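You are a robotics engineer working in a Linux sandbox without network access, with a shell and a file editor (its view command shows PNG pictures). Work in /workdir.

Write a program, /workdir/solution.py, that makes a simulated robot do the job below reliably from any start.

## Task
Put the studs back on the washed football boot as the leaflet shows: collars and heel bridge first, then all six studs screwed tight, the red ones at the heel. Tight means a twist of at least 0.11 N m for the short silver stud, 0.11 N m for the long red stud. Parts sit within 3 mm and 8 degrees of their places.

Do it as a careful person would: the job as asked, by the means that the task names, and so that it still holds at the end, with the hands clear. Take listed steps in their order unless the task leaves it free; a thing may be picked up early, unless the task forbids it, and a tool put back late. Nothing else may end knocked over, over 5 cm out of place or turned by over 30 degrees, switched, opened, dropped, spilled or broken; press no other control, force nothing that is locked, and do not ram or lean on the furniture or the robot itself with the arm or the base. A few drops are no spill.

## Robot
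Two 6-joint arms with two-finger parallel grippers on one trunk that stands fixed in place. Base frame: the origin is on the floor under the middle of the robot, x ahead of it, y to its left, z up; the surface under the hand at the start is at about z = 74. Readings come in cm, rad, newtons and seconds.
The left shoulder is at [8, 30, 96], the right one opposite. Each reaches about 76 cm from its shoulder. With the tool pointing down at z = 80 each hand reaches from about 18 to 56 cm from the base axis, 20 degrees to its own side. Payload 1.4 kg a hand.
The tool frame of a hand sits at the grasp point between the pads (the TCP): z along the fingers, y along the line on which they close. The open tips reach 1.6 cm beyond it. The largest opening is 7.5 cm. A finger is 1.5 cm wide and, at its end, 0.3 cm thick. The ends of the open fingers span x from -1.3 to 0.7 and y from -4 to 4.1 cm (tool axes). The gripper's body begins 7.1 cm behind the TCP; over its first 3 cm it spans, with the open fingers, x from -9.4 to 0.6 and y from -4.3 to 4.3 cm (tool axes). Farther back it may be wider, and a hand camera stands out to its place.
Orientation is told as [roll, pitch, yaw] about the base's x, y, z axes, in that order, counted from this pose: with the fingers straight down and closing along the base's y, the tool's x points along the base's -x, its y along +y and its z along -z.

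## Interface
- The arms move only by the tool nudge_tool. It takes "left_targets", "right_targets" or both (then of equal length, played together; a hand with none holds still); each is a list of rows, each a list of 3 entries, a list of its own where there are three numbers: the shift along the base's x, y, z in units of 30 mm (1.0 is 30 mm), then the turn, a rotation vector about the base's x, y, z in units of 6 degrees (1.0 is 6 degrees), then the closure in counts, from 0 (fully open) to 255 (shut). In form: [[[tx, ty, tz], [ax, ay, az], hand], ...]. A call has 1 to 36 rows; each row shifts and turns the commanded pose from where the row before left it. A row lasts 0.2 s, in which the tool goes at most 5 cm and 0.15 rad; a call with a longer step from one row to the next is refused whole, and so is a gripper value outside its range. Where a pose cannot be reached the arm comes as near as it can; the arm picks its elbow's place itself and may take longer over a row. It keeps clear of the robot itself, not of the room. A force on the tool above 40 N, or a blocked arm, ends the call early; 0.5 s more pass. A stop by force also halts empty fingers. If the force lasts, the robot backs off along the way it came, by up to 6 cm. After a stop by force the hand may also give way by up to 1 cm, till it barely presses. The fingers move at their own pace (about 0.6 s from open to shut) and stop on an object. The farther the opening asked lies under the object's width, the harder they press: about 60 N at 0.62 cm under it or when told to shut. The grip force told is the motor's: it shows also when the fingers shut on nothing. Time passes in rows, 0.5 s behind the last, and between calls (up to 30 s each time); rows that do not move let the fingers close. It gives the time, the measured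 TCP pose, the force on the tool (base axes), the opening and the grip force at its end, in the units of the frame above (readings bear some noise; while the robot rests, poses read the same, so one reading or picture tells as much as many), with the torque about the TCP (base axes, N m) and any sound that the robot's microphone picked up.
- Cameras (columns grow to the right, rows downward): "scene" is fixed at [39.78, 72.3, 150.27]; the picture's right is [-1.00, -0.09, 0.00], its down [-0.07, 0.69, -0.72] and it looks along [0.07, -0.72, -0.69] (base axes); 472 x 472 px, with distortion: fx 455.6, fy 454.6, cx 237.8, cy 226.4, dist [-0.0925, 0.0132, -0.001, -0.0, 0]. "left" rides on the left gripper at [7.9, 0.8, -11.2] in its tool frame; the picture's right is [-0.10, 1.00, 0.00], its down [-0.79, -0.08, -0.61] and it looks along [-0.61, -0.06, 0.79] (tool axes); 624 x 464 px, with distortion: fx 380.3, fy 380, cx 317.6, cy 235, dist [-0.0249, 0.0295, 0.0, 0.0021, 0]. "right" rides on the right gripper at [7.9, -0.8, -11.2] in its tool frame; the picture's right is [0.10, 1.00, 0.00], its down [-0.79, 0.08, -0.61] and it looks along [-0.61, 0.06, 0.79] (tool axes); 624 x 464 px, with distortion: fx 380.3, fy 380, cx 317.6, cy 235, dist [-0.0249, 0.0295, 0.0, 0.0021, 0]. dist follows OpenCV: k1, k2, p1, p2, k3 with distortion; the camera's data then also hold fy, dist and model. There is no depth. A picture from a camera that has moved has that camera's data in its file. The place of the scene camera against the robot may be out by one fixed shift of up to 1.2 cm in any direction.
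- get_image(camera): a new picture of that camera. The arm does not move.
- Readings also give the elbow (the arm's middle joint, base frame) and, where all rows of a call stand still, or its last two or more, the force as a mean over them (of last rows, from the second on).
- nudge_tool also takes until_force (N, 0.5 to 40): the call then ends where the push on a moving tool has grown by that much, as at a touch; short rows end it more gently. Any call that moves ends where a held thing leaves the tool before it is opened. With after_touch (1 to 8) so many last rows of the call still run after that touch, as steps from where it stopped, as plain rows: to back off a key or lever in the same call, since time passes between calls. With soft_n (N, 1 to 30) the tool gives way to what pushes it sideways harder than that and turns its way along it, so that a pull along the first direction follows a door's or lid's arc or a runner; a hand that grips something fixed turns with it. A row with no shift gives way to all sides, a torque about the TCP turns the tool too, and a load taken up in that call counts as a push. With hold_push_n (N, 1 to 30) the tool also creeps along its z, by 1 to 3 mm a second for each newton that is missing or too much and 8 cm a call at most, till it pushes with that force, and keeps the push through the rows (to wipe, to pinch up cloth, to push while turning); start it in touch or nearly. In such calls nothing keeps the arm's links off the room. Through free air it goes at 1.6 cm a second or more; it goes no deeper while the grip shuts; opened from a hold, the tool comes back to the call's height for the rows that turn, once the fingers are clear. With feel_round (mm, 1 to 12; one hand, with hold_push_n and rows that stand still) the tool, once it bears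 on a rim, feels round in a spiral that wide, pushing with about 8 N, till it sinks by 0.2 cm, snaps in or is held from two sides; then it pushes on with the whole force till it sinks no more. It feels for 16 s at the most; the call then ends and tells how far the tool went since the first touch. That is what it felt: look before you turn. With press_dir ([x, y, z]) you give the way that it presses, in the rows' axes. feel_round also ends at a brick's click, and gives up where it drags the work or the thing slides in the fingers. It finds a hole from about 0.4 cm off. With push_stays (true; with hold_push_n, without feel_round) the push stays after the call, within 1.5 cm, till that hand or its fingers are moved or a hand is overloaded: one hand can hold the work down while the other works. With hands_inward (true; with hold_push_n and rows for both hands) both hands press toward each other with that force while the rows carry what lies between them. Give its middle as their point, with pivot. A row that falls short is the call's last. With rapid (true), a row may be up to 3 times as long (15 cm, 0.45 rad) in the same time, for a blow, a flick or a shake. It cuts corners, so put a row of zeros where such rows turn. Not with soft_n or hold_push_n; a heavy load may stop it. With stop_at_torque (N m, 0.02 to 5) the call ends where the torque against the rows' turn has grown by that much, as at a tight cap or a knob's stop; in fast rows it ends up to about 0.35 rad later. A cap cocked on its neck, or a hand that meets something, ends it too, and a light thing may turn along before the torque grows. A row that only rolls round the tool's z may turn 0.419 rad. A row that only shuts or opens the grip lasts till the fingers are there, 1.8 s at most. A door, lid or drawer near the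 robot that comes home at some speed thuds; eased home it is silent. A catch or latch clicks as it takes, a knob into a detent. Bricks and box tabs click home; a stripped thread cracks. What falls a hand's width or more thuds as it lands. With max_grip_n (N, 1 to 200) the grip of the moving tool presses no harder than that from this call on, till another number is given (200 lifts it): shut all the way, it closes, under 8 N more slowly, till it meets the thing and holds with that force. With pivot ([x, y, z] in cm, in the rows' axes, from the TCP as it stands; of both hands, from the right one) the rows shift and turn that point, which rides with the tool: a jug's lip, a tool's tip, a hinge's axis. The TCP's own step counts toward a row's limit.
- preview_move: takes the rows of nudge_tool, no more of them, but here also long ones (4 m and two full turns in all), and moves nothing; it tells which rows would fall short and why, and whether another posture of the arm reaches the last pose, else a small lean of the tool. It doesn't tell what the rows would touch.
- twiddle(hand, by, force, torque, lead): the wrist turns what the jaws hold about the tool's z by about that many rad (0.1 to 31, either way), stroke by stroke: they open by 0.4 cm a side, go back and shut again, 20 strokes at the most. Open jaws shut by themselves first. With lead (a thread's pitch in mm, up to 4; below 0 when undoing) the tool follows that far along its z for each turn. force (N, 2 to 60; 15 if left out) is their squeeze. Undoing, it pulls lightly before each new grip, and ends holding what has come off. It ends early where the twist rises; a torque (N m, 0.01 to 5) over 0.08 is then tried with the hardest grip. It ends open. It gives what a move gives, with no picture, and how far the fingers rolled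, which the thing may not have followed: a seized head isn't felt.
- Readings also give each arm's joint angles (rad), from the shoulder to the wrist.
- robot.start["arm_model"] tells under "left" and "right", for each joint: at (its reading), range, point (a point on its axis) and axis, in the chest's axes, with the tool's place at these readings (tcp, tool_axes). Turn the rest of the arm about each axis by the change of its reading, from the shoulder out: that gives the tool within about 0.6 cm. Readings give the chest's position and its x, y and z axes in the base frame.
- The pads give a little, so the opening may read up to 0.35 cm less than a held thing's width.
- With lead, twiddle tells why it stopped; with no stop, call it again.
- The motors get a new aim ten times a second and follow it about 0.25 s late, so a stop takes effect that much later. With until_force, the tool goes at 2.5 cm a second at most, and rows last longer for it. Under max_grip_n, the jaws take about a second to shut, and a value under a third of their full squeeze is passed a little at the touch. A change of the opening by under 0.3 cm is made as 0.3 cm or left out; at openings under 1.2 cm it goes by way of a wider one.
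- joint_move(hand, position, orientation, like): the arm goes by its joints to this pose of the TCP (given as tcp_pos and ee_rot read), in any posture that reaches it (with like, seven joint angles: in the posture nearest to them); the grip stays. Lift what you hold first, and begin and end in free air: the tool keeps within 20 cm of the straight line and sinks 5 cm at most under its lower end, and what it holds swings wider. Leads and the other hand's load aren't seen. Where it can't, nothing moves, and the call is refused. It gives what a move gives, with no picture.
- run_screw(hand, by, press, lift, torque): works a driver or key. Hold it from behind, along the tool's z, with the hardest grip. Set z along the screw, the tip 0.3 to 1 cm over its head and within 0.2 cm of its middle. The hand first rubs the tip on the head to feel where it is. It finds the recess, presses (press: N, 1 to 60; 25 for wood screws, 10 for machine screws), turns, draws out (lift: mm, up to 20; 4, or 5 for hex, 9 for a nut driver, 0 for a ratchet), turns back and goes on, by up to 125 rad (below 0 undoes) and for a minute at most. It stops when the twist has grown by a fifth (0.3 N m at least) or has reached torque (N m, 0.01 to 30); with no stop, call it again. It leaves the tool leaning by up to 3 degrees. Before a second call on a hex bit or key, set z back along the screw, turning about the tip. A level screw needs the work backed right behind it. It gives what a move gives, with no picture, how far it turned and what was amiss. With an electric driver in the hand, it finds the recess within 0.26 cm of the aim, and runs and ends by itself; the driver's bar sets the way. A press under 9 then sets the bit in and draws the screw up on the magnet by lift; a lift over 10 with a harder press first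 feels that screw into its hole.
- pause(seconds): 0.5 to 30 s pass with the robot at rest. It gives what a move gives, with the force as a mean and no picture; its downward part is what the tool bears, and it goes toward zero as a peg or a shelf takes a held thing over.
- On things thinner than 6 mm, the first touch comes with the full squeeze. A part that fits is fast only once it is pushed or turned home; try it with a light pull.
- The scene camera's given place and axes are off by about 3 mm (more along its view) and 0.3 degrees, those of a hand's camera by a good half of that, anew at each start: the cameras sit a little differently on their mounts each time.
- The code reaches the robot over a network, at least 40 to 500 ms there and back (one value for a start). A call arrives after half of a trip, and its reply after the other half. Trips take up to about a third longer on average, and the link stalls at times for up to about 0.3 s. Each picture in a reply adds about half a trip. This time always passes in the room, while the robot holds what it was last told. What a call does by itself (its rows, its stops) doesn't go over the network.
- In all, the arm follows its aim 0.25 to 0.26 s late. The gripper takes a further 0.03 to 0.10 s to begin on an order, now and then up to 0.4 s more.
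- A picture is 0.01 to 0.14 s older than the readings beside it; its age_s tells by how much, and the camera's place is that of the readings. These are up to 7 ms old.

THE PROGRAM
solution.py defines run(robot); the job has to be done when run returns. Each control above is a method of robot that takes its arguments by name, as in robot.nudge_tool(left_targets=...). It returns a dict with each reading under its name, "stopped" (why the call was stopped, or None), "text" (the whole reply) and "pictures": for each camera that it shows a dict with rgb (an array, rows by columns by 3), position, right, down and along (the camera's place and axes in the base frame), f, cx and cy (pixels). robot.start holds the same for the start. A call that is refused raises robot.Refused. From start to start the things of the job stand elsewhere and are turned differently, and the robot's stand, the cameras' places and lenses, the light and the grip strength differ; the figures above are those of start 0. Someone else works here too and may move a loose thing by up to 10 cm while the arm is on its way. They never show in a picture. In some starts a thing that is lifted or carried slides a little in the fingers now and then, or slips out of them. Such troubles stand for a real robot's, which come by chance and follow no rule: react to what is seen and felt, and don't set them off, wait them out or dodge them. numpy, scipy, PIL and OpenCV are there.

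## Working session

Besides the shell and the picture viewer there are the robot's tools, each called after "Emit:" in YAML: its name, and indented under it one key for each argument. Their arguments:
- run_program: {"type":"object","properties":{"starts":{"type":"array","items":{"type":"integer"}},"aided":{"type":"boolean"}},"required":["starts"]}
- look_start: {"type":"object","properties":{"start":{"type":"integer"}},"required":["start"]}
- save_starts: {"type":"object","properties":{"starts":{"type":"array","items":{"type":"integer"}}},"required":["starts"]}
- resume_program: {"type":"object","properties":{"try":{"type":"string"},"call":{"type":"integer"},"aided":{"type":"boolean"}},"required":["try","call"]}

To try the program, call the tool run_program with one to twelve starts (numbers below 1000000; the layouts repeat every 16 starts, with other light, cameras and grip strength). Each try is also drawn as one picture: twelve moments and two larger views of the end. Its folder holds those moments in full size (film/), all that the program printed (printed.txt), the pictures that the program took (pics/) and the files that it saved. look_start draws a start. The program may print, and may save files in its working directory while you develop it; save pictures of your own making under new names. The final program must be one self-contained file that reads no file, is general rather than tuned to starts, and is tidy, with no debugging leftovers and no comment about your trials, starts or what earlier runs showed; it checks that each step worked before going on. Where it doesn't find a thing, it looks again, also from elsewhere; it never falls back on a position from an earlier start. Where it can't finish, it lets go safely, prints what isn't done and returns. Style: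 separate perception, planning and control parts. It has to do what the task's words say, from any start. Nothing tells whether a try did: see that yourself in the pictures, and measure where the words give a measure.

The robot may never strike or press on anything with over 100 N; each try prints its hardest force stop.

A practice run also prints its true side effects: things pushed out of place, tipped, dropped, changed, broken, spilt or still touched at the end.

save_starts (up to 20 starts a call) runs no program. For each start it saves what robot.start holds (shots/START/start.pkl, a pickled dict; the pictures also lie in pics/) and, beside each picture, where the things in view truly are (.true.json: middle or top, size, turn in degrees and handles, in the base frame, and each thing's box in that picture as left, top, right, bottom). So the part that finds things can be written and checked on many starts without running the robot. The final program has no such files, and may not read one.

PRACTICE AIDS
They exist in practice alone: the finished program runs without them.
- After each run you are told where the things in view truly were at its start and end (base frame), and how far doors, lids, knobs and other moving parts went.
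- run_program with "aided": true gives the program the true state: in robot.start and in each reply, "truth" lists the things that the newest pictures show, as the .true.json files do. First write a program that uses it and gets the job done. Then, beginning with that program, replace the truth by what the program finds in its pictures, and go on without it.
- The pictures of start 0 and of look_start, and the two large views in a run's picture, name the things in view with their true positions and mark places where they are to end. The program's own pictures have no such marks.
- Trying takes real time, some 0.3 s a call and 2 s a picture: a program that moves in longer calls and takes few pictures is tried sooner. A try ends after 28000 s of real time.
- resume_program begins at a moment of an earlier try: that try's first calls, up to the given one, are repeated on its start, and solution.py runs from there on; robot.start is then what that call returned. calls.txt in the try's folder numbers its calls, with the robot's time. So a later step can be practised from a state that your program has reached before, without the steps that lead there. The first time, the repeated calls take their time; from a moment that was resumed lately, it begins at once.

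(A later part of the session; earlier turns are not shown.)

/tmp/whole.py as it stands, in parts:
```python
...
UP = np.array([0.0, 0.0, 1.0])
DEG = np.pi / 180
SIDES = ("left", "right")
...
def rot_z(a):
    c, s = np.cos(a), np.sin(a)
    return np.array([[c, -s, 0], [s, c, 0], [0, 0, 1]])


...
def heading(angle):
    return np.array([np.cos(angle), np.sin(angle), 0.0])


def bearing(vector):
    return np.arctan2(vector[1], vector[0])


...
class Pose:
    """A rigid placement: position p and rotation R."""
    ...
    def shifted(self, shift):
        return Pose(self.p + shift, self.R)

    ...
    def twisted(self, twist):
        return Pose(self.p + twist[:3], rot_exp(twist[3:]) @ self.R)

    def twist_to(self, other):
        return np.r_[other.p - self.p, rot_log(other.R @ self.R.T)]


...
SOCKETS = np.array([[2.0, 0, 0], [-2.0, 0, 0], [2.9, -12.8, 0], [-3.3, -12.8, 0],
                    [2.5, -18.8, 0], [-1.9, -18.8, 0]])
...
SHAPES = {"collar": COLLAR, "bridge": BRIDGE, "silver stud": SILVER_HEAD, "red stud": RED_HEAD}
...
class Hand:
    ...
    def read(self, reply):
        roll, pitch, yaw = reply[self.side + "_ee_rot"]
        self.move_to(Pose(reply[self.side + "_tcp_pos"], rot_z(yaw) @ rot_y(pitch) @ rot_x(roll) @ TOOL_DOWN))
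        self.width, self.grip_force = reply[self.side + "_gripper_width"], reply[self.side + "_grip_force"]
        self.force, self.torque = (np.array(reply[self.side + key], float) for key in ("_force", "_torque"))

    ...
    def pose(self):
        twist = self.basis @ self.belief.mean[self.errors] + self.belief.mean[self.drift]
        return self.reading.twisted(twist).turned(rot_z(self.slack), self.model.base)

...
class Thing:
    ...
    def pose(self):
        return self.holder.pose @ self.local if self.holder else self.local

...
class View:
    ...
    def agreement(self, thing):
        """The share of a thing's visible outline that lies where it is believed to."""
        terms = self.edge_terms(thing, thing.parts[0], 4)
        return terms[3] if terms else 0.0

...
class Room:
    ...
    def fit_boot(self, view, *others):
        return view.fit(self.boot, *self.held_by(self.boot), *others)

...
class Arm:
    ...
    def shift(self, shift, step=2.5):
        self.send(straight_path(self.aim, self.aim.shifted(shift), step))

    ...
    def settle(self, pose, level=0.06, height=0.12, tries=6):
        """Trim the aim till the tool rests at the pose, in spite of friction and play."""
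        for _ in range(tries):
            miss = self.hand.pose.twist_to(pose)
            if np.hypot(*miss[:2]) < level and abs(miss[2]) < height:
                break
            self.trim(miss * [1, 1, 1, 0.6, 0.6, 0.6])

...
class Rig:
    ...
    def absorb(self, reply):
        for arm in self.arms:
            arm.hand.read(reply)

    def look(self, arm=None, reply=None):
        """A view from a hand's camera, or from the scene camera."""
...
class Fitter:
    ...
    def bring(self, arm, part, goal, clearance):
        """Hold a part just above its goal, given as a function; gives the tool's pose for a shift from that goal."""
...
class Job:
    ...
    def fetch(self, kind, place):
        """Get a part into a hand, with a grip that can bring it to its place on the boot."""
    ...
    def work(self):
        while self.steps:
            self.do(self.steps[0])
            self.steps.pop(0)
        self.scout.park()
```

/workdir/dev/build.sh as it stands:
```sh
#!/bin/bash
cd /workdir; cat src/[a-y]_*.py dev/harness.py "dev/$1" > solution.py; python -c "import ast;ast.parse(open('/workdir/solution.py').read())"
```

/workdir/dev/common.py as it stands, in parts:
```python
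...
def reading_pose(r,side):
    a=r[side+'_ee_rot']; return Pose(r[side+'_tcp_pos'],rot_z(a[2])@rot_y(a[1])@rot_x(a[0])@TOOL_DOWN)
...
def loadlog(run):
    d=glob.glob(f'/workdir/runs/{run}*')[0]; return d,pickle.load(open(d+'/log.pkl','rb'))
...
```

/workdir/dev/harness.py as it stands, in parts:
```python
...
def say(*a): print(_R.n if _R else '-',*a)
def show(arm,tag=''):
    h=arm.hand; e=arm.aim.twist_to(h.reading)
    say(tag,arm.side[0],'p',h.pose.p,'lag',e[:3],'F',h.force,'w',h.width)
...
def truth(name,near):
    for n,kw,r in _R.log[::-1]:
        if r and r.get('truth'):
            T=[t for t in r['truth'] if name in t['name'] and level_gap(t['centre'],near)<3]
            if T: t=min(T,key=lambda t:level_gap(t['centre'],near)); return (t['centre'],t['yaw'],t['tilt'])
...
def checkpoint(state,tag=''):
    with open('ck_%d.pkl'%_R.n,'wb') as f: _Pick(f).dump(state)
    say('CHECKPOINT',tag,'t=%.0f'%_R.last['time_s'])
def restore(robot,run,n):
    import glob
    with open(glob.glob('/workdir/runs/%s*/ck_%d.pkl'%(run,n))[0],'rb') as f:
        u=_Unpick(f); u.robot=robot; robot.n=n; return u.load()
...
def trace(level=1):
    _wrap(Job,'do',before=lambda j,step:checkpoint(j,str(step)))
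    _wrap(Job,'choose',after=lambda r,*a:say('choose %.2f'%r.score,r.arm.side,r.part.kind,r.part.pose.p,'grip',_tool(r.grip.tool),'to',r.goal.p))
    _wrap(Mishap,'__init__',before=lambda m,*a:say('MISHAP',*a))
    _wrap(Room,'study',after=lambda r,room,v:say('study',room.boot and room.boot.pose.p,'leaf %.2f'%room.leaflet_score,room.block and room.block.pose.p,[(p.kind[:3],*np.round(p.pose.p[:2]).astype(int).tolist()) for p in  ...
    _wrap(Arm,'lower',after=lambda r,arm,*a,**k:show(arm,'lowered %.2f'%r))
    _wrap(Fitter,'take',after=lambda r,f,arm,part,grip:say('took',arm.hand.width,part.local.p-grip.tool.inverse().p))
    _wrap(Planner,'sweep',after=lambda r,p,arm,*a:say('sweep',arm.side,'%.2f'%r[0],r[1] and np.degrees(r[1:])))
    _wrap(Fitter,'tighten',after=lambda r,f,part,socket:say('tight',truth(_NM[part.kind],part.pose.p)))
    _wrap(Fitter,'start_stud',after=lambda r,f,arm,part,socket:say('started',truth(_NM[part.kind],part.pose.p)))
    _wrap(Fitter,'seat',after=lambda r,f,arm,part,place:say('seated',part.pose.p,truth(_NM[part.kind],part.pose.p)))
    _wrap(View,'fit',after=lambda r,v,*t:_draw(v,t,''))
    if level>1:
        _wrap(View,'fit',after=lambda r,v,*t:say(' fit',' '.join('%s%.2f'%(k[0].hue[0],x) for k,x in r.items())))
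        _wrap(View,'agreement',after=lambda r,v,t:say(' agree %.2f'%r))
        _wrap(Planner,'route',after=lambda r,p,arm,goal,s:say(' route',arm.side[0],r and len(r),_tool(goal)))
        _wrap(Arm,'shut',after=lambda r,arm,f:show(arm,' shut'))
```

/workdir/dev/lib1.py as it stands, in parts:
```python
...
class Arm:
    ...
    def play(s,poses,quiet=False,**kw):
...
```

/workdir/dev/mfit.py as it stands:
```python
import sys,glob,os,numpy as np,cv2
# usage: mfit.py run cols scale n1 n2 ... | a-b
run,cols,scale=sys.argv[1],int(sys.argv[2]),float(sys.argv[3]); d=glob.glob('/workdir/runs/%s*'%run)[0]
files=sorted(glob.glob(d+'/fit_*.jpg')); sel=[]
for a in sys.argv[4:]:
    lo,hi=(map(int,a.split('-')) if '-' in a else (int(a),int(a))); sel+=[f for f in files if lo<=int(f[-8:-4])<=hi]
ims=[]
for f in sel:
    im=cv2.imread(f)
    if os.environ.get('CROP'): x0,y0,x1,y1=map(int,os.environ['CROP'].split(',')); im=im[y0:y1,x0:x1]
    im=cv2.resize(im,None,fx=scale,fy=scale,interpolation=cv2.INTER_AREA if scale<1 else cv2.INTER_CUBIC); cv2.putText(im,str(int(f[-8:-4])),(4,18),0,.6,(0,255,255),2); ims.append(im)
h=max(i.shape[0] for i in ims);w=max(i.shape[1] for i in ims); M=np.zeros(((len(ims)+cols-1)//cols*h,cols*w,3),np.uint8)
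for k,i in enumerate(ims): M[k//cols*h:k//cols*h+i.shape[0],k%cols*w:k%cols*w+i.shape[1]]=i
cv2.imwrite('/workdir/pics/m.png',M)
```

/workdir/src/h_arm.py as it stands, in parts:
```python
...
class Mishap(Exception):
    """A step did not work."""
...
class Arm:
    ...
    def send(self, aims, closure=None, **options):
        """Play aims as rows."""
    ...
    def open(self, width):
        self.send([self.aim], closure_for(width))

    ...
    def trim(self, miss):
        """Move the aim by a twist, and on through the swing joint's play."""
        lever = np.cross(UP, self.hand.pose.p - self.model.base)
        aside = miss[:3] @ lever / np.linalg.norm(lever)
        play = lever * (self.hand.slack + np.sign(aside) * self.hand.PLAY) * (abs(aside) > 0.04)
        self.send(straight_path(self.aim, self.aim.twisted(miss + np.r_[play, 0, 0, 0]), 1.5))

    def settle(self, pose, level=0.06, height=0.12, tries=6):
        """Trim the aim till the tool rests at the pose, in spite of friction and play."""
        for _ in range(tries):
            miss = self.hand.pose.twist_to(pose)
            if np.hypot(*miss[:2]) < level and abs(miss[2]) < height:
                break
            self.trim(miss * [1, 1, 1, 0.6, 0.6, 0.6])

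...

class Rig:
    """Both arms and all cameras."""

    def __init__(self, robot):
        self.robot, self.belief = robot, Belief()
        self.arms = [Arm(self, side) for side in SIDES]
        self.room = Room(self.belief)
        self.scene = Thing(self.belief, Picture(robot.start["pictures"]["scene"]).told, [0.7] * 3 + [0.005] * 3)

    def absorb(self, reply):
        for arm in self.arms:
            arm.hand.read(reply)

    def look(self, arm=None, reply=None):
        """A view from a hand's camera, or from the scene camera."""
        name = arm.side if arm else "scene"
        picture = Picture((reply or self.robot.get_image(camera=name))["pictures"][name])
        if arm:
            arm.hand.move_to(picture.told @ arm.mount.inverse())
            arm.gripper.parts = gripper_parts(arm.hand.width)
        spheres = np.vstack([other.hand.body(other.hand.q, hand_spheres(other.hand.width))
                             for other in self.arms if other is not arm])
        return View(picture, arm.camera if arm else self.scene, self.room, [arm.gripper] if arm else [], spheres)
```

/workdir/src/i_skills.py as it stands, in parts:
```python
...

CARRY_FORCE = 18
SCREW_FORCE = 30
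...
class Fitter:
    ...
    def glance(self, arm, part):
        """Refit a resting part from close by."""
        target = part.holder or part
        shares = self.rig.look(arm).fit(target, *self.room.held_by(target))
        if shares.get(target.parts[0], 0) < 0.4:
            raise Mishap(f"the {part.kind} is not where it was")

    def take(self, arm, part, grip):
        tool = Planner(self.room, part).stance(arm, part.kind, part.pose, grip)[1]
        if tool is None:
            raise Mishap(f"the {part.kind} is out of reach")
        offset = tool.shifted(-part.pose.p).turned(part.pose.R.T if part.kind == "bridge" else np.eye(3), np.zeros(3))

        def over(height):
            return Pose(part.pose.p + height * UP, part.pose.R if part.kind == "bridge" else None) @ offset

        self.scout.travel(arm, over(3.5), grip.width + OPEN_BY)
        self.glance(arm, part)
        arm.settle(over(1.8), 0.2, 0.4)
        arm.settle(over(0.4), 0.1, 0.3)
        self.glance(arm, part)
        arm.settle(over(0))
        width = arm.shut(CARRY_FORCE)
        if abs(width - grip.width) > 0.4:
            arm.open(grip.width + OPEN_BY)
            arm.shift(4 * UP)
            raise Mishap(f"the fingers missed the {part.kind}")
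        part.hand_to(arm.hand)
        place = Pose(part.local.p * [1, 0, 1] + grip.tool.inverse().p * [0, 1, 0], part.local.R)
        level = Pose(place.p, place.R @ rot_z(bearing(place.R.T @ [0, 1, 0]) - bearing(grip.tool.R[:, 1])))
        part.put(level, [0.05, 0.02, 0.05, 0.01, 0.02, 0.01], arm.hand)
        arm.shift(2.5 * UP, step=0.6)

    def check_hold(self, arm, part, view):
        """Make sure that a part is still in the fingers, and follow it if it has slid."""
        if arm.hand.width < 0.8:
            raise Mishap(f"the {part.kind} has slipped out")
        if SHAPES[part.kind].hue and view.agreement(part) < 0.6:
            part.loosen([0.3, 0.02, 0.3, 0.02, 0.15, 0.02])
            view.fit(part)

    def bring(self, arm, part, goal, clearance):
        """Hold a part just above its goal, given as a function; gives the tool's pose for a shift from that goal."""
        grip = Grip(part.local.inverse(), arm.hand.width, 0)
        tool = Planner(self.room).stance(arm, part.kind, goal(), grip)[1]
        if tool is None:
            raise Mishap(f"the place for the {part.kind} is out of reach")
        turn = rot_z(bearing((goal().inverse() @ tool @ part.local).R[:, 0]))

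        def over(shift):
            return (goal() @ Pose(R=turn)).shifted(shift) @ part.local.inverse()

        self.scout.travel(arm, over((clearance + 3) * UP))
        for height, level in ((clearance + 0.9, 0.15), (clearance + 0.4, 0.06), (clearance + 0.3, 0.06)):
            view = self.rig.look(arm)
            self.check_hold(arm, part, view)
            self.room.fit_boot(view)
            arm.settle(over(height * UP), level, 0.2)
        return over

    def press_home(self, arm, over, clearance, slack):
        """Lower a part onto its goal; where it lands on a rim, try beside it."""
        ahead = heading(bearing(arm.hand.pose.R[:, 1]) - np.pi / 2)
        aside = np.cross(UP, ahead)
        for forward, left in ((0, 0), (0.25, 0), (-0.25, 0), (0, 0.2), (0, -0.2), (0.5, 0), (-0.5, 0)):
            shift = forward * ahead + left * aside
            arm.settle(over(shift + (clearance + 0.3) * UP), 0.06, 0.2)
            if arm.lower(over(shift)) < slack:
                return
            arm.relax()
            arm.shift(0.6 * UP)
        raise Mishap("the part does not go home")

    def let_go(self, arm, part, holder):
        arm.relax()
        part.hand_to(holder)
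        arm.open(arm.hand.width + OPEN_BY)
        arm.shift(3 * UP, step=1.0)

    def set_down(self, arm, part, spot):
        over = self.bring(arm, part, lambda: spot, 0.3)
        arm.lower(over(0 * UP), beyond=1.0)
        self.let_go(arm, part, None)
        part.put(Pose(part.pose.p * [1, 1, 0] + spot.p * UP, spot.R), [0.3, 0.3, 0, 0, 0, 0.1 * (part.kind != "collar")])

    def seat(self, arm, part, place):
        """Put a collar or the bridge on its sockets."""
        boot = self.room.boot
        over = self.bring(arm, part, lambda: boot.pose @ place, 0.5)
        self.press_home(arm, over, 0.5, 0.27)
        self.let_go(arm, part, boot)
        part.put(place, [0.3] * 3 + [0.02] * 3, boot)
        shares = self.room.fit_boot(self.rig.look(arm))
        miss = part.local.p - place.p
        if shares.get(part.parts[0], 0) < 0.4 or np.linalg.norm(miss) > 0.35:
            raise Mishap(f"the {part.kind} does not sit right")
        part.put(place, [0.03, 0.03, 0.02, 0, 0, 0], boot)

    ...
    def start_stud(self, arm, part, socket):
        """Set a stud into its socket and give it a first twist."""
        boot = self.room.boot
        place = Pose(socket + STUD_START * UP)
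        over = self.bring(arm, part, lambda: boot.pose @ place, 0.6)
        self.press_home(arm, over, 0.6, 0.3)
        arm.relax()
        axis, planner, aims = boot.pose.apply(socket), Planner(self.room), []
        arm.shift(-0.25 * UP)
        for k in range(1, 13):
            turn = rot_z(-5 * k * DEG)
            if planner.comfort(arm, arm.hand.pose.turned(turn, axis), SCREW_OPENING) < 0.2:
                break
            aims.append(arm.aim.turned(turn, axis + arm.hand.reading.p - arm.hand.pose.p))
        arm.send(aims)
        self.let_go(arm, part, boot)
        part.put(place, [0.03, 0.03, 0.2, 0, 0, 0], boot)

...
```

```bash
cd /workdir; cat > dev/steps.py <<'E'
from common import *
d,log=loadlog(sys.argv[1]); lo,hi=map(int,sys.argv[2].split('-')); aim={s:reading_pose(log[0][2],s) for s in SIDES}; prev=dict(aim)
for n,(name,kw,r) in enumerate(log):
    if name!='nudge_tool':
        if lo<=n<=hi: print(n,name,[(t['name'].split()[-1],t['centre'],t['yaw'],t['tilt']) for t in (r or {}).get('truth') or [] if len(sys.argv)>3 and sys.argv[3] in t['name'] and t['centre'][2]>80])
        continue
    s='left' if 'left_targets' in kw else 'right'; a0=aim[s]
    for row in kw[s+'_targets']: aim[s]=aim[s].twisted(np.r_[np.array(row[0])*3,np.array(row[1])*6*DEG])
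    p=reading_pose(r,s); Z=rot_z(-(bearing(p.R[:,1])-np.pi/2))
    if lo<=n<=hi: print(n,s[0],len(kw[s+'_targets']),'cmd',Z@(aim[s].p-a0.p),'moved',Z@(p.p-prev[s].p),'lag',Z@(p.p-aim[s].p),'rotlag',np.round(Z@aim[s].twist_to(p)[3:]/DEG,1),'F',np.round(Z@np.array(r[s+'_force']),1),'w',r[s+'_gripper_width'],r['stopped'] or '')
    prev[s]=p
    if r['stopped']: aim[s]=p
E
cd dev; python steps.py 016 120-166
```

```text
120 get_image []
121 l 2 cmd [-0.3   0.13 -1.85] moved [-0.5   0.2  -1.82] lag [0.1  0.04 0.2 ] rotlag [-0.1 -0.1  0. ] F [ 1.7 -0.   1.3] w 3.9 
122 l 2 cmd [ 0.11 -0.3  -1.49] moved [ 0.15 -0.14 -1.41] lag [0.14 0.2  0.28] rotlag [-0.1 -0.1 -0. ] F [-0.8  0.3  1.6] w 3.9 
123 get_image []
124 l 1 cmd [ 0.02 -0.14 -0.52] moved [ 0.02 -0.15 -0.6 ] lag [0.13 0.2  0.2 ] rotlag [-0.2 -0.1 -0.1] F [ 4.9  0.8 -2.4] w 3.9 
125 l 1 cmd [0. 0. 0.] moved [-0.01 -0.02 -0.04] lag [0.12 0.18 0.16] rotlag [ 0.1 -0.2 -0. ] F [-0.6  0.1  0. ] w 2.02 
126 l 5 cmd [0.  0.  2.5] moved [-0.3  -0.09  2.03] lag [-0.18  0.09 -0.31] rotlag [0.1 0.6 0. ] F [-0.6  0.8 -0.8] w 2.02 
127 l 8 cmd [-0.18  0.09 23.69] moved [ 0.01 -0.   23.79] lag [ 0.01 -0.   -0.21] rotlag [-0.1  0.2  0.1] F [-4.6 -0.2 -3.2] w 2.02 
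128 l 13 cmd [ 23.73 -30.53  -6.79] moved [ 23.56 -30.46  -6.41] lag [-0.16  0.07  0.17] rotlag [-0.   0.1  0.2] F [-11.    0.9  -3.6] w 2.02 
129 get_image []
130 l 2 cmd [ 0.19  0.   -2.29] moved [ 0.31 -0.07 -2.33] lag [-0.04 -0.    0.13] rotlag [-0.2  0.1  0. ] F [8.4 0.4 2.4] w 2.02 
131 get_image []
132 l 1 cmd [-0.07  0.04 -0.34] moved [-0.15 -0.02 -0.95] lag [-0.13 -0.05 -0.48] rotlag [-0.   0.6  0.2] F [ 3.5 -0.7 -0.1] w 2.02 
133 l 1 cmd [ 0.11 -0.    0.55] moved [0.13 0.   0.65] lag [-0.1  -0.05 -0.38] rotlag [0.1 0.4 0. ] F [-2.  -0.1 -1.6] w 2.02 
134 get_image []
135 l 1 cmd [-0.02 -0.01 -0.2 ] moved [-0.    0.06 -0.13] lag [-0.08  0.03 -0.31] rotlag [0.1 0.4 0. ] F [ 7.6 -0.2  2.1] w 2.02 
136 l 1 cmd [-0.03 -0.02 -0.2 ] moved [-0.1  -0.03 -0.32] lag [-0.15  0.02 -0.43] rotlag [0.1 0.7 0. ] F [-9.3  0.  -2.1] w 2.02 
137 l 1 cmd [ 0.04 -0.02 -0.2 ] moved [ 0.09 -0.02  0.08] lag [-0.1   0.02 -0.15] rotlag [0.1 0.3 0. ] F [2.6 0.5 0.5] w 2.02 
138 l 1 cmd [ 0.   0.  -0.2] moved [-0.   -0.06 -0.24] lag [-0.1  -0.04 -0.19] rotlag [ 0.1  0.4 -0. ] F [-8.3 -0.2 -2.1] w 2.02 
139 l 1 cmd [-0.02 -0.03 -0.2 ] moved [ 0.01  0.05 -0.01] lag [-0.07  0.04 -0.  ] rotlag [0.1 0.2 0. ] F [2.6 0.3 0.7] w 2.02 
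140 l 1 cmd [ 0.   0.  -0.2] moved [-0.04  0.04 -0.02] lag [-0.11  0.08  0.18] rotlag [0.1 0.2 0. ] F [ 2.3 -0.9  2.5] w 2.02 
141 l 1 cmd [ 0.   0.  -0.2] moved [ 0.01 -0.01 -0.02] lag [-0.1   0.07  0.36] rotlag [0.2 0.2 0.1] F [ 4.  -0.5  4.6] w 2.02 
142 l 1 cmd [0.   0.   0.16] moved [-0.13 -0.01 -0.21] lag [-0.23  0.06 -0.01] rotlag [0.1 0.5 0. ] F [-4.   0.1 -0.5] w 2.02 
143 l 1 cmd [0.  0.  0.6] moved [ 0.2  -0.08  0.58] lag [-0.03 -0.01 -0.03] rotlag [ 0.2  0.  -0.1] F [4.6 0.8 0.2] w 2.02 
144 l 1 cmd [ 0.17 -0.04  0.11] moved [0.14 0.16 0.21] lag [-0.06  0.19  0.07] rotlag [ 0.1 -0.3 -0. ] F [-11.8  -0.9  -1.8] w 2.02 
145 l 1 cmd [ 0.01  0.01 -0.2 ] moved [-0.02 -0.09 -0.01] lag [-0.1   0.09  0.26] rotlag [ 0.1 -0.3 -0.1] F [-2.4  0.1  0. ] w 2.02 
146 l 1 cmd [ 0.   0.  -0.2] moved [ 0.08  0.02 -0.23] lag [-0.02  0.1   0.23] rotlag [ 0.  -0.3 -0.1] F [ 5.7 -0.1  2.5] w 2.02 
147 l 1 cmd [-0.02  0.03 -0.2 ] moved [ 0.04 -0.04 -0.13] lag [0.05 0.03 0.3 ] rotlag [ 0.  -0.4 -0.2] F [0.2 0.3 1.8] w 2.02 
148 l 1 cmd [-0.05  0.03 -0.2 ] moved [ 0.07 -0.   -0.03] lag [ 0.17 -0.    0.47] rotlag [ 0.1 -0.8 -0.1] F [2.7 0.3 2. ] w 2.02 
149 l 1 cmd [ 0.   0.  -0.2] moved [ 0.04  0.03 -0.03] lag [0.21 0.03 0.64] rotlag [ 0.1 -1.1 -0.1] F [-1.  -1.   1.9] w 2.02 
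150 l 1 cmd [ 0.   0.  -0.2] moved [0.1  0.08 0.05] lag [0.31 0.11 0.89] rotlag [ 0.1 -1.4 -0. ] F [ 9.7 -0.6  4.1] w 2.02 
151 l 1 cmd [0.   0.   0.69] moved [-0.36 -0.04  0.07] lag [-0.04  0.06  0.27] rotlag [ 0.1 -0.5 -0. ] F [-5.7 -0.3 -0.8] w 2.02 
152 l 1 cmd [0.  0.  0.6] moved [0.05 0.01 0.62] lag [0.01 0.07 0.29] rotlag [ 0.1 -0.6 -0. ] F [-4.5  0.  -0.9] w 2.02 
153 l 1 cmd [-0.49 -0.02 -0.42] moved [-0.34 -0.18 -0.94] lag [ 0.16 -0.09 -0.23] rotlag [ 0.1 -0.2 -0.1] F [-11.3  -0.5  -2.9] w 2.02 
154 l 1 cmd [-0.14 -0.01  0.5 ] moved [-0.19  0.13  0.41] lag [ 0.11  0.05 -0.32] rotlag [ 0.1 -0.   0.1] F [12.1 -0.2  1.6] w 2.02 
155 l 1 cmd [ 0.03  0.   -0.2 ] moved [ 0.01 -0.11 -0.13] lag [ 0.09 -0.06 -0.25] rotlag [ 0.1  0.1 -0. ] F [-2.3 -0.9 -0.8] w 2.02 
156 l 1 cmd [ 0.03  0.   -0.2 ] moved [ 0.03  0.13 -0.01] lag [ 0.09  0.06 -0.06] rotlag [ 0.1 -0.   0.1] F [1.5 0.6 1. ] w 2.02 
157 l 1 cmd [ 0.   0.  -0.2] moved [ 0.12  0.   -0.15] lag [ 0.21  0.07 -0.01] rotlag [ 0.1 -0.3  0.1] F [ 3.2 -0.3  0.1] w 2.02 
158 l 1 cmd [-0.08 -0.   -0.2 ] moved [ 0.03 -0.14 -0.22] lag [ 0.31 -0.06 -0.03] rotlag [ 0.2 -0.6  0. ] F [9.8 0.5 1.9] w 2.02 
159 l 1 cmd [-0.09 -0.02 -0.2 ] moved [-0.    0.06 -0.14] lag [0.4  0.02 0.03] rotlag [ 0.1 -1.   0. ] F [ 3.6 -0.3  0. ] w 2.02 
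160 l 1 cmd [-0.09 -0.   -0.2 ] moved [0.   0.03 0.02] lag [0.49 0.05 0.25] rotlag [ 0.1 -1.3 -0. ] F [10.9 -0.3  3.3] w 2.02 
161 l 1 cmd [ 0.   0.  -0.2] moved [ 0.01  0.06 -0.04] lag [0.5  0.11 0.41] rotlag [ 0.1 -1.3  0.1] F [-1.  -0.4  1.5] w 2.02 
162 l 1 cmd [ 0.   0.  -0.2] moved [-0.05 -0.07  0.01] lag [0.45 0.04 0.62] rotlag [ 0.1 -1.4  0.1] F [ 3.9 -0.8  1.6] w 2.02 
163 l 1 cmd [0.   0.   0.42] moved [-0.01  0.01  0.03] lag [0.44 0.05 0.23] rotlag [ 0.1 -1.4  0.1] F [ 0.6 -0.5 -1.2] w 2.02 
164 l 1 cmd [0. 0. 0.] moved [-0.22  0.   -0.11] lag [0.22 0.05 0.12] rotlag [ 0.2 -0.9  0. ] F [ 1.1 -0.5 -0.3] w 3.71 
165 l 3 cmd [0. 0. 3.] moved [-0.36 -0.1   2.62] lag [-0.13 -0.05 -0.26] rotlag [ 0.1  0.2 -0.1] F [-12.   -0.4  -3.9] w 3.71 
166 get_image []
```

```bash
cd /workdir; CROP=162,120,462,340 python dev/mfit.py 016 3 1.7 236-246 129-134
```

```text
(no output)
```

View /workdir/pics/m.png

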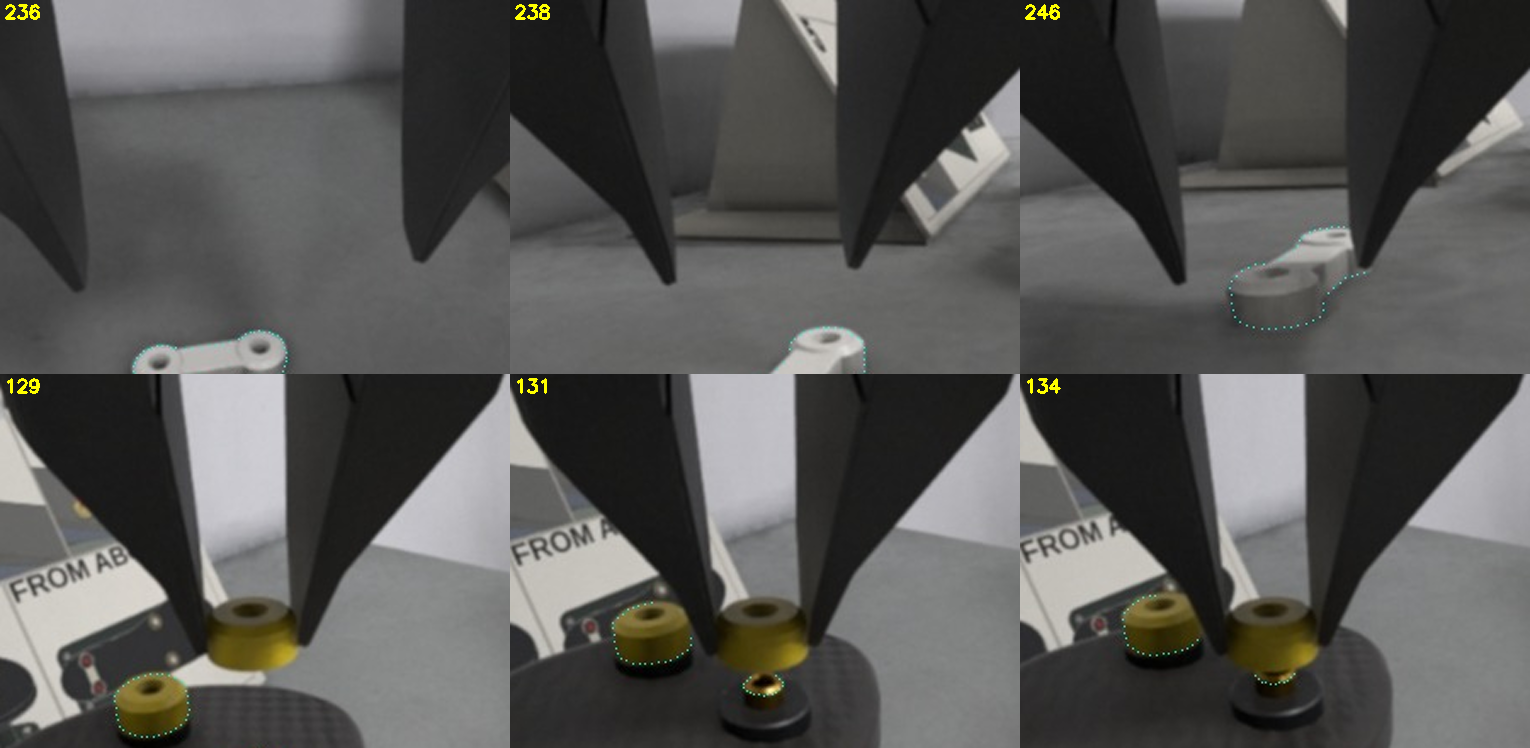

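```bash
cd /workdir; cat > dev/x7.py <<'E'
def main(robot):
    trace(1); job=restore(robot,'016',115); F=job.fitter
    place=Pose(SOCKETS[5]); arm,part=job.fetch('collar',place); boot=job.room.boot
    over=F.bring(arm,part,lambda: boot.pose@place,0.5); checkpoint(job,'hover')
    ahead=heading(bearing(arm.hand.pose.R[:,1])-np.pi/2); aside=np.cross(UP,ahead); Z=np.array([ahead,aside,UP])
    for f,l,push,feel in ((0,0,6,4),(.35,0,6,5),(-.4,0,6,5),(0,.35,6,5),(.6,0,6,8),(0,0,6,None)):
        arm.settle(over(f*ahead+l*aside+.8*UP),.06,.2); t0=robot.last['time_s']; a=Z@(arm.hand.pose.p-over(0*UP).p)
        kw=dict(feel_round=feel) if feel else {}
        r=robot.nudge_tool(left_targets=[[[0,0,0],[0,0,0],255]]*(3 if feel else 12),hold_push_n=push,press_dir=[0,0,-1],**kw); job.rig.absorb(r)
        say('from',a,'to',Z@(arm.hand.pose.p-over(0*UP).p),'dt %.1f'%(r['time_s']-t0),r['stopped'],[x for x in r['text'].split('\n') if not x.startswith(('left','right','chest','time'))]); show(arm)
        p0=arm.hand.reading; arm.aim=p0; arm.shift(1.2*UP); say(' up',Z@(arm.hand.reading.p-p0.p)); arm.shift(-.6*UP); say(' dn',Z@(arm.hand.reading.p-p0.p)); arm.shift(.6*UP)
        v=job.rig.look(arm); v.agreement(part); say(' agree',v.agreement(part),truth('collar',part.pose.p),part.pose.p)
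E
dev/build.sh x7.py
```

```text
(no output)
```

Emit:
resume_program:
  try: "016_start4"
  call: 115
  aided: true

```text
start 4: the program ran to its end; ended at 295 s after 58 calls; force stops 0; side effects: none; picture: runs/017_start4/film.png
truly, at the start (base frame, cm): yellow stud collar middle [47.4, 27.5, 74.5], turned -7.0 degrees; yellow stud collar middle [47.4, 41.1, 74.5], turned 165.0 degrees; yellow stud collar middle [51.7, 31.7, 74.5], turned -17.0 degrees; white heel bridge middle [65.3, 30.9, 74.5], turned 5.0 degrees; short silver stud middle [35.9, -18.5, 76.0], turned -71.0 degrees; short silver stud middle [37.4, -22.9, 76.0], turned -54.0 degrees; short silver stud middle [40.2, -17.1, 76.0], turned -37.0 degrees; short silver stud middle [41.7, -21.4, 76.0], turned -20.0 degrees; long red stud middle [44.4, -15.6, 76.3], turned -3.0 degrees; long red stud middle [45.9, -19.9, 76.3], turned 14.0 degrees; stud block middle [40.9, -19.2, 75.0], turned -71.0 degrees; leaflet middle [77.8, -7.2, 87.3], turned -86.0 degrees
truly, at the end (base frame, cm): yellow stud collar middle [52.9, -1.1, 89.8], turned -32.0 degrees; yellow stud collar middle [52.4, -7.0, 89.8], turned 106.0 degrees; yellow stud collar middle [62.1, -16.8, 75.1], turned 56.0 degrees; white heel bridge middle [65.3, 30.9, 74.5], turned 5.0 degrees; short silver stud middle [35.9, -18.5, 76.0], turned -71.0 degrees; short silver stud middle [37.4, -22.9, 76.0], turned -54.0 degrees; short silver stud middle [40.2, -17.1, 76.0], turned -37.0 degrees; short silver stud middle [41.7, -21.4, 76.0], turned -20.0 degrees; long red stud middle [44.4, -15.6, 76.3], turned -3.0 degrees; long red stud middle [45.9, -19.9, 76.3], turned 14.0 degrees; stud block middle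 [40.9, -19.2, 75.0], turned -71.0 degrees; leaflet middle [77.8, -7.2, 87.3], turned -86.0 degrees
115 choose 0.99 left collar [51.01 30.69 74.  ] grip [-0.45  0.    1.89] y0 t33 to [47.8  -7.15 89.51]
118 choose 1.00 left collar [50.89 31.44 74.  ] grip [-0.45  0.    1.89] y0 t33 to [47.79 -7.15 89.51]
127 took 2.02 [-0.05  0.   -0.1 ]
141 CHECKPOINT hover t=204
142 from [0.   0.03 0.75] to [ 0.23 -0.2  -0.09] dt 18.7 None ['the left tool went since the first touch: [0.16, -0.11, -0.22]']
142  l p [47.52 -7.17 91.47] lag [ 0.08 -0.11 -1.05] F [-1.7  2.4 10.9] w 2.0
143  up [-0.02  0.01  0.07]
144  dn [0.   0.   0.02]
146  agree 0.27586206896551724 ([48.2, -7.2, 90.0], -55.0, 16) [47.97 -7.55 89.55]
153 from [ 0.24 -0.04  1.01] to [ 1.04 -0.05 -0.76] dt 19.5 None ['the left tool went since the first touch: [0.55, -0.53, -0.61]']
153  l p [48.25 -7.57 90.8 ] lag [-0.33 -0.97 -5.4 ] F [ 4.2 -4.9  6.4] w 2.0
154  up [-0.31  0.07  0.17]
155  dn [-0.26 -0.03  0.2 ]
157  agree 0.0 ([48.8, -7.6, 89.8], -59.0, 38) [48.55 -7.91 89.11]
164 from [-1.66  0.16 -0.29] to [-2.16  0.25 -0.78] dt 18.1 None ['the left tool went since the first touch: [-0.24, 0.15, -0.22]']
164  l p [45.96 -5.31 90.78] lag [-6.83  6.9  -8.48] F [-5.9  3.8  5.4] w 2.0
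165  up [-0.01  0.08  0.07]
166  dn [-0.    0.11  0.05]
168  agree 0.0 ([46.5, -5.5, 89.5], -55.0, 2) [46.37 -5.82 88.92]
173 MISHAP the left arm stopped: stopped in row 2 (left hand): the held thing left the tool; the commanded pose is now the measured one
Traceback (most recent call last):
  File "solution.py", line 1651, in run
    try: main(robot)
         ~~~~^^^^^^^
  File "solution.py", line 1716, in main
    arm.settle(over(f*ahead+l*aside+.8*UP),.06,.2); t0=robot.last['time_s']; a=Z@(arm.hand.pose.p-over(0*UP).p)
    ~~~~~~~~~~^^^^^^^^^^^^^^^^^^^^^^^^^^^^^^^^^^^^
  File "solution.py", line 1238, in settle
    self.trim(miss * [1, 1, 1, 0.6, 0.6, 0.6])
    ~~~~~~~~~^^^^^^^^^^^^^^^^^^^^^^^^^^^^^^^^^
  File "solution.py", line 1230, in trim
    self.send(straight_path(self.aim, self.aim.twisted(miss + np.r_[play, 0, 0, 0]), 1.5))
    ~~~~~~~~~^^^^^^^^^^^^^^^^^^^^^^^^^^^^^^^^^^^^^^^^^^^^^^^^^^^^^^^^^^^^^^^^^^^^^^^^^^^^^
  File "solution.py", line 1210, in send
    raise Mishap(f"the {self.side} arm stopped: {reply['stopped'] or 'out of reach'}")
<run_path>.Mishap: the left arm stopped: stopped in row 2 (left hand): the held thing left the tool; the commanded pose is now the measured one
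END calls 173 time 294.7 cpu 2
```

```bash
cd /workdir; cat runs/017_start4/printed.txt | cut -c1-420
```

```text
115 choose 0.99 left collar [51.01 30.69 74.  ] grip [-0.45  0.    1.89] y0 t33 to [47.8  -7.15 89.51]
118 choose 1.00 left collar [50.89 31.44 74.  ] grip [-0.45  0.    1.89] y0 t33 to [47.79 -7.15 89.51]
127 took 2.02 [-0.05  0.   -0.1 ]
141 CHECKPOINT hover t=204
142 from [0.   0.03 0.75] to [ 0.23 -0.2  -0.09] dt 18.7 None ['the left tool went since the first touch: [0.16, -0.11, -0.22]']
142  l p [47.52 -7.17 91.47] lag [ 0.08 -0.11 -1.05] F [-1.7  2.4 10.9] w 2.0
143  up [-0.02  0.01  0.07]
144  dn [0.   0.   0.02]
146  agree 0.27586206896551724 ([48.2, -7.2, 90.0], -55.0, 16) [47.97 -7.55 89.55]
153 from [ 0.24 -0.04  1.01] to [ 1.04 -0.05 -0.76] dt 19.5 None ['the left tool went since the first touch: [0.55, -0.53, -0.61]']
153  l p [48.25 -7.57 90.8 ] lag [-0.33 -0.97 -5.4 ] F [ 4.2 -4.9  6.4] w 2.0
154  up [-0.31  0.07  0.17]
155  dn [-0.26 -0.03  0.2 ]
157  agree 0.0 ([48.8, -7.6, 89.8], -59.0, 38) [48.55 -7.91 89.11]
164 from [-1.66  0.16 -0.29] to [-2.16  0.25 -0.78] dt 18.1 None ['the left tool went since the first touch: [-0.24, 0.15, -0.22]']
164  l p [45.96 -5.31 90.78] lag [-6.83  6.9  -8.48] F [-5.9  3.8  5.4] w 2.0
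165  up [-0.01  0.08  0.07]
166  dn [-0.    0.11  0.05]
168  agree 0.0 ([46.5, -5.5, 89.5], -55.0, 2) [46.37 -5.82 88.92]
173 MISHAP the left arm stopped: stopped in row 2 (left hand): the held thing left the tool; the commanded pose is now the measured one
Traceback (most recent call last):
  File "solution.py", line 1651, in run
    try: main(robot)
         ~~~~^^^^^^^
  File "solution.py", line 1716, in main
    arm.settle(over(f*ahead+l*aside+.8*UP),.06,.2); t0=robot.last['time_s']; a=Z@(arm.hand.pose.p-over(0*UP).p)
    ~~~~~~~~~~^^^^^^^^^^^^^^^^^^^^^^^^^^^^^^^^^^^^
  File "solution.py", line 1238, in settle
    self.trim(miss * [1, 1, 1, 0.6, 0.6, 0.6])
    ~~~~~~~~~^^^^^^^^^^^^^^^^^^^^^^^^^^^^^^^^^
  File "solution.py", line 1230, in trim
    self.send(straight_path(self.aim, self.aim.twisted(miss + np.r_[play, 0, 0, 0]), 1.5))
    ~~~~~~~~~^^^^^^^^^^^^^^^^^^^^^^^^^^^^^^^^^^^^^^^^^^^^^^^^^^^^^^^^^^^^^^^^^^^^^^^^^^^^^
  File "solution.py", line 1210, in send
    raise Mishap(f"the {self.side} arm stopped: {reply['stopped'] or 'out of reach'}")
<run_path>.Mishap: the left arm stopped: stopped in row 2 (left hand): the held thing left the tool; the commanded pose is now the measured one
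END calls 173 time 294.7 cpu 2
```

```bash
cd /workdir; python - <<'E'
p='src/h_arm.py'; s=open(p).read()
i=s.index("    def settle("); j=s.index("class Rig")
s=s[:i]+'''    def settle(self, pose, level=0.1, height=0.15, tries=5):
        """Trim the aim till the tool rests at the pose, in spite of friction and play."""
        for k in range(tries):
            miss = self.hand.pose.twist_to(pose)
            if np.hypot(*miss[:2]) < level and abs(miss[2]) < height:
                break
            self.trim(miss * [1, 1, 1, 0.6, 0.6, 0.6] * (1 if k < 2 else 0.7))

    @property
    def ahead(self):
        return np.cross(self.hand.pose.R[:, 1], UP)

    @property
    def lag(self):
        """How far the tool stays above its aim; it grows with what the tool presses on."""
        return self.hand.reading.p[2] - self.aim.p[2]

    def lower(self, pose, free, beyond=0.4):
        """Go down toward a pose till the tool bears on something; steer only while more than free above it."""
        sunk = 1.0
        while self.lag < (0.75 if sunk < 0.1 else 1.5) and self.hand.pose.p[2] > pose.p[2] - beyond:
            before = self.hand.pose.p
            steer = 0.7 * (pose.p - before) if before[2] - pose.p[2] > free else -0.08 * self.ahead * (self.lag > 0.3)
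            self.trim(np.r_[steer[:2], -0.25, 0, 0, 0])
            sunk = before[2] - self.hand.pose.p[2]

    def wiggle(self, size):
        """Let the aim circle once, so that what bears on a rim may slip in."""
        ahead, turns = self.ahead, np.linspace(0, 3 * np.pi, 13)
        self.send([self.aim.shifted(size * (np.sin(t) * ahead + 0.7 * np.cos(t) * np.cross(UP, ahead))) for t in turns]
                  + [self.aim])

    def relax(self):
        """Take back what the aim presses by."""
        self.shift((self.hand.reading.p - self.aim.p) * 0.7)


'''+s[j:]
open(p,'w').write(s)
p='src/i_skills.py'; s=open(p).read()
s=s.replace("CARRY_FORCE = 18","CARRY_FORCE = 35")
s=s.replace('''        if shares.get(target.parts[0], 0) < 0.4:
            raise Mishap(f"the {part.kind} is not where it was")
''','''        return shares.get(target.parts[0], 0) > 0.4
''').replace('"""Refit a resting part from close by."""','"""Refit a resting part from close by; tells whether it was seen."""')
s=s.replace('''        self.glance(arm, part)
        arm.settle(over(1.8), 0.2, 0.4)
        arm.settle(over(0.4), 0.1, 0.3)
''','''        if not self.glance(arm, part):
            raise Mishap(f"the {part.kind} is not where it was")
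        arm.settle(over(1.9), 0.3, 0.5)
        arm.settle(over(0.6), 0.25, 0.4)
''')
s=s.replace('''        for height, level in ((clearance + 0.9, 0.15), (clearance + 0.4, 0.06), (clearance + 0.3, 0.06)):
            view = self.rig.look(arm)
            self.check_hold(arm, part, view)
            self.room.fit_boot(view)
            arm.settle(over(height * UP), level, 0.2)
        return over
''','''        self.check_hold(arm, part)
        arm.settle(over((clearance + 0.8) * UP), 0.2, 0.3)
        self.check_hold(arm, part)
        return over
''')
s=s.replace('''    def check_hold(self, arm, part, view):
        """Make sure that a part is still in the fingers, and follow it if it has slid."""
''','''    def check_hold(self, arm, part):
        """Look where the hand is, whether it still holds a part, and whether that has slid."""
''').replace('''        if SHAPES[part.kind].hue and view.agreement(part) < 0.6:''','''        view = self.rig.look(arm)
        self.room.fit_boot(view)
        if SHAPES[part.kind].hue and view.agreement(part) < 0.35:''')
i=s.index("    def press_home("); j=s.index("    def let_go(")
s=s[:i]+'''    def press_home(self, arm, part, over, clearance):
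        """Lower a part onto its goal; where it lands on a rim, wiggle it, and then try beside it."""
        for forward, left in ((0, 0), (-0.3, 0), (0.3, 0), (0, 0.25), (0, -0.25), (-0.6, 0), (0.6, 0)):
            shift = forward * arm.ahead + left * np.cross(UP, arm.ahead)
            arm.settle(over(shift + (clearance + 0.4) * UP), 0.1, 0.3)
            arm.lower(over(shift), clearance + 0.1)
            if arm.hand.pose.p[2] - over(shift).p[2] > 0.15:
                arm.wiggle(0.4)
                arm.lower(over(shift), 9)
                self.check_hold(arm, part)
            if arm.hand.pose.p[2] - over(shift).p[2] < 0.27:
                return
            arm.relax()
            arm.shift(0.8 * UP)
        raise Mishap(f"the {part.kind} does not go home")

'''+s[j:]
s=s.replace("arm.lower(over(0 * UP), beyond=1.0)","arm.lower(over(0 * UP), 0.3, beyond=1.0)").replace("self.press_home(arm, over, 0.5, 0.27)","self.press_home(arm, part, over, 0.5)").replace("self.press_home(arm, over, 0.6, 0.3)","self.press_home(arm, part, over, 0.6)")
s=s.replace('''        arm.relax()
        axis, planner''','''        arm.relax()
        axis, planner''')
open(p,'w').write(s)
p='dev/harness.py'; s=open(p).read()
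s=s.replace("""after=lambda r,arm,*a,**k:show(arm,'lowered %.2f'%r))""","""after=lambda r,arm,pose,*a,**k:show(arm,'lowered %s'%(np.array([arm.ahead,np.cross(UP,arm.ahead),UP])@(arm.hand.pose.p-pose.p))))""")
open(p,'w').write(s)
E
cat > dev/res.py <<'E'
def main(robot):
    trace(2); job=restore(robot,RUN,CALL)
    try: job.work()
    finally: checkpoint(job,'end')
E
cat > dev/resume.sh <<'E'
#!/bin/bash
cd /workdir; (echo "RUN,CALL='$1',$2"; cat dev/${3:-res.py}) > dev/_r.py; dev/build.sh _r.py
E
chmod +x dev/resume.sh; dev/resume.sh 016 232
```

```text
(no output)
```

Emit:
resume_program:
  try: "016_start4"
  call: 232
  aided: true

```text
start 4: the program ran to its end; ended at 362 s after 36 calls; force stops 0; side effects: none; picture: runs/018_start4/film.png
truly, at the start (base frame, cm): yellow stud collar middle [47.4, 27.5, 74.5], turned -7.0 degrees; yellow stud collar middle [47.4, 41.1, 74.5], turned 165.0 degrees; yellow stud collar middle [51.7, 31.7, 74.5], turned -17.0 degrees; white heel bridge middle [65.3, 30.9, 74.5], turned 5.0 degrees; short silver stud middle [35.9, -18.5, 76.0], turned -71.0 degrees; short silver stud middle [37.4, -22.9, 76.0], turned -54.0 degrees; short silver stud middle [40.2, -17.1, 76.0], turned -37.0 degrees; short silver stud middle [41.7, -21.4, 76.0], turned -20.0 degrees; long red stud middle [44.4, -15.6, 76.3], turned -3.0 degrees; long red stud middle [45.9, -19.9, 76.3], turned 14.0 degrees; stud block middle [40.9, -19.2, 75.0], turned -71.0 degrees; leaflet middle [77.8, -7.2, 87.3], turned -86.0 degrees
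truly, at the end (base frame, cm): yellow stud collar middle [52.9, -1.1, 89.8], turned -32.0 degrees; yellow stud collar middle [52.4, -7.0, 89.8], turned 106.0 degrees; yellow stud collar middle [46.7, -1.0, 89.8], turned 45.0 degrees; yellow stud collar middle [48.0, -7.0, 89.8], turned -51.0 degrees; white heel bridge middle [48.9, 12.0, 90.2], turned 114.0 degrees; short silver stud middle [35.9, -18.5, 76.0], turned -71.0 degrees; short silver stud middle [37.4, -22.9, 76.0], turned -54.0 degrees; short silver stud middle [40.2, -17.1, 76.0], turned -37.0 degrees; short silver stud middle [41.7, -21.4, 76.0], turned -20.0 degrees; long red stud middle [44.4, -15.6, 76.3], turned -3.0 degrees; long red stud middle [45.9, -19.9, 76.3], turned 14.0 degrees; stud block middle [40.9, -19.2, 75.0], turned -71.0 degrees; leaflet middle [77.8, -7.2, 87.3], turned -86.0 degrees
232 CHECKPOINT Step(kind='bridge', socket=None) t=314
232 choose 0.48 left bridge [64.76 30.61 74.  ] grip [-0.   -0.45  1.89] y90 t33 to [49.64 11.63 89.61]
232  route l 3 [57.42 29.77 86.22] y1 t20
236  fit w0.99
236 choose 0.49 left bridge [64.48 30.61 74.  ] grip [-2.66 -0.38  1.78] y30 t45 to [49.58 11.67 89.7 ]
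236  route l 1 [63.88 33.23 79.28] y-55 t45
238  fit w0.77
241  fit 
247  shut l p [63.68 33.16 75.86] lag [0.12 0.25 0.2 ] F [6.2 1.9 0.2] w 1.98
248 took 1.98 [0.02 0.   0.09]
248  route l 2 [46.85 11.29 95.08] y30 t45
251  fit b1.00 b1.00
251  agree 0.08
251  fit 
254  fit b0.71
254  agree 0.14
254  fit w0.13
264 lowered [-0.1  -0.01  0.  ] l p [45.57 10.46 91.48] lag [0.12 0.04 0.94] F [-0.7  0.2  2.9] w 1.96
268  fit 
268 MISHAP the bridge does not sit right
268 CHECKPOINT end t=361
Traceback (most recent call last):
  File "solution.py", line 1666, in run
    try: main(robot)
         ~~~~^^^^^^^
  File "solution.py", line 1728, in main
    try: job.work()
         ~~~~~~~~^^
  File "solution.py", line 1636, in work
    self.do(self.steps[0])
    ~~~~~~~^^^^^^^^^^^^^^^
  File "solution.py", line 1694, in g
    r=f(*a,**k)
  File "solution.py", line 1632, in do
    self.fitter.seat(arm, part, Pose(socket))
    ~~~~~~~~~~~~~~~~^^^^^^^^^^^^^^^^^^^^^^^^^
  File "solution.py", line 1694, in g
    r=f(*a,**k)
  File "solution.py", line 1506, in seat
    raise Mishap(f"the {part.kind} does not sit right")
<run_path>.Mishap: the bridge does not sit right
END calls 268 time 361.4 cpu 2
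```

```bash
cd /workdir; cat runs/018_start4/printed.txt | cut -c1-200 | head -120
```

```text
232 CHECKPOINT Step(kind='bridge', socket=None) t=314
232 choose 0.48 left bridge [64.76 30.61 74.  ] grip [-0.   -0.45  1.89] y90 t33 to [49.64 11.63 89.61]
232  route l 3 [57.42 29.77 86.22] y1 t20
236  fit w0.99
236 choose 0.49 left bridge [64.48 30.61 74.  ] grip [-2.66 -0.38  1.78] y30 t45 to [49.58 11.67 89.7 ]
236  route l 1 [63.88 33.23 79.28] y-55 t45
238  fit w0.77
241  fit 
247  shut l p [63.68 33.16 75.86] lag [0.12 0.25 0.2 ] F [6.2 1.9 0.2] w 1.98
248 took 1.98 [0.02 0.   0.09]
248  route l 2 [46.85 11.29 95.08] y30 t45
251  fit b1.00 b1.00
251  agree 0.08
251  fit 
254  fit b0.71
254  agree 0.14
254  fit w0.13
264 lowered [-0.1  -0.01  0.  ] l p [45.57 10.46 91.48] lag [0.12 0.04 0.94] F [-0.7  0.2  2.9] w 1.96
268  fit 
268 MISHAP the bridge does not sit right
268 CHECKPOINT end t=361
Traceback (most recent call last):
  File "solution.py", line 1666, in run
    try: main(robot)
         ~~~~^^^^^^^
  File "solution.py", line 1728, in main
    try: job.work()
         ~~~~~~~~^^
  File "solution.py", line 1636, in work
    self.do(self.steps[0])
    ~~~~~~~^^^^^^^^^^^^^^^
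  File "solution.py", line 1694, in g
    r=f(*a,**k)
  File "solution.py", line 1632, in do
    self.fitter.seat(arm, part, Pose(socket))
    ~~~~~~~~~~~~~~~~^^^^^^^^^^^^^^^^^^^^^^^^^
  File "solution.py", line 1694, in g
    r=f(*a,**k)
  File "solution.py", line 1506, in seat
    raise Mishap(f"the {part.kind} does not sit right")
<run_path>.Mishap: the bridge does not sit right
END calls 268 time 361.4 cpu 2
```

```bash
cd /workdir; CROP=162,150,462,390 python dev/mfit.py 018 3 1.7 236-268
```

```text
(no output)
```

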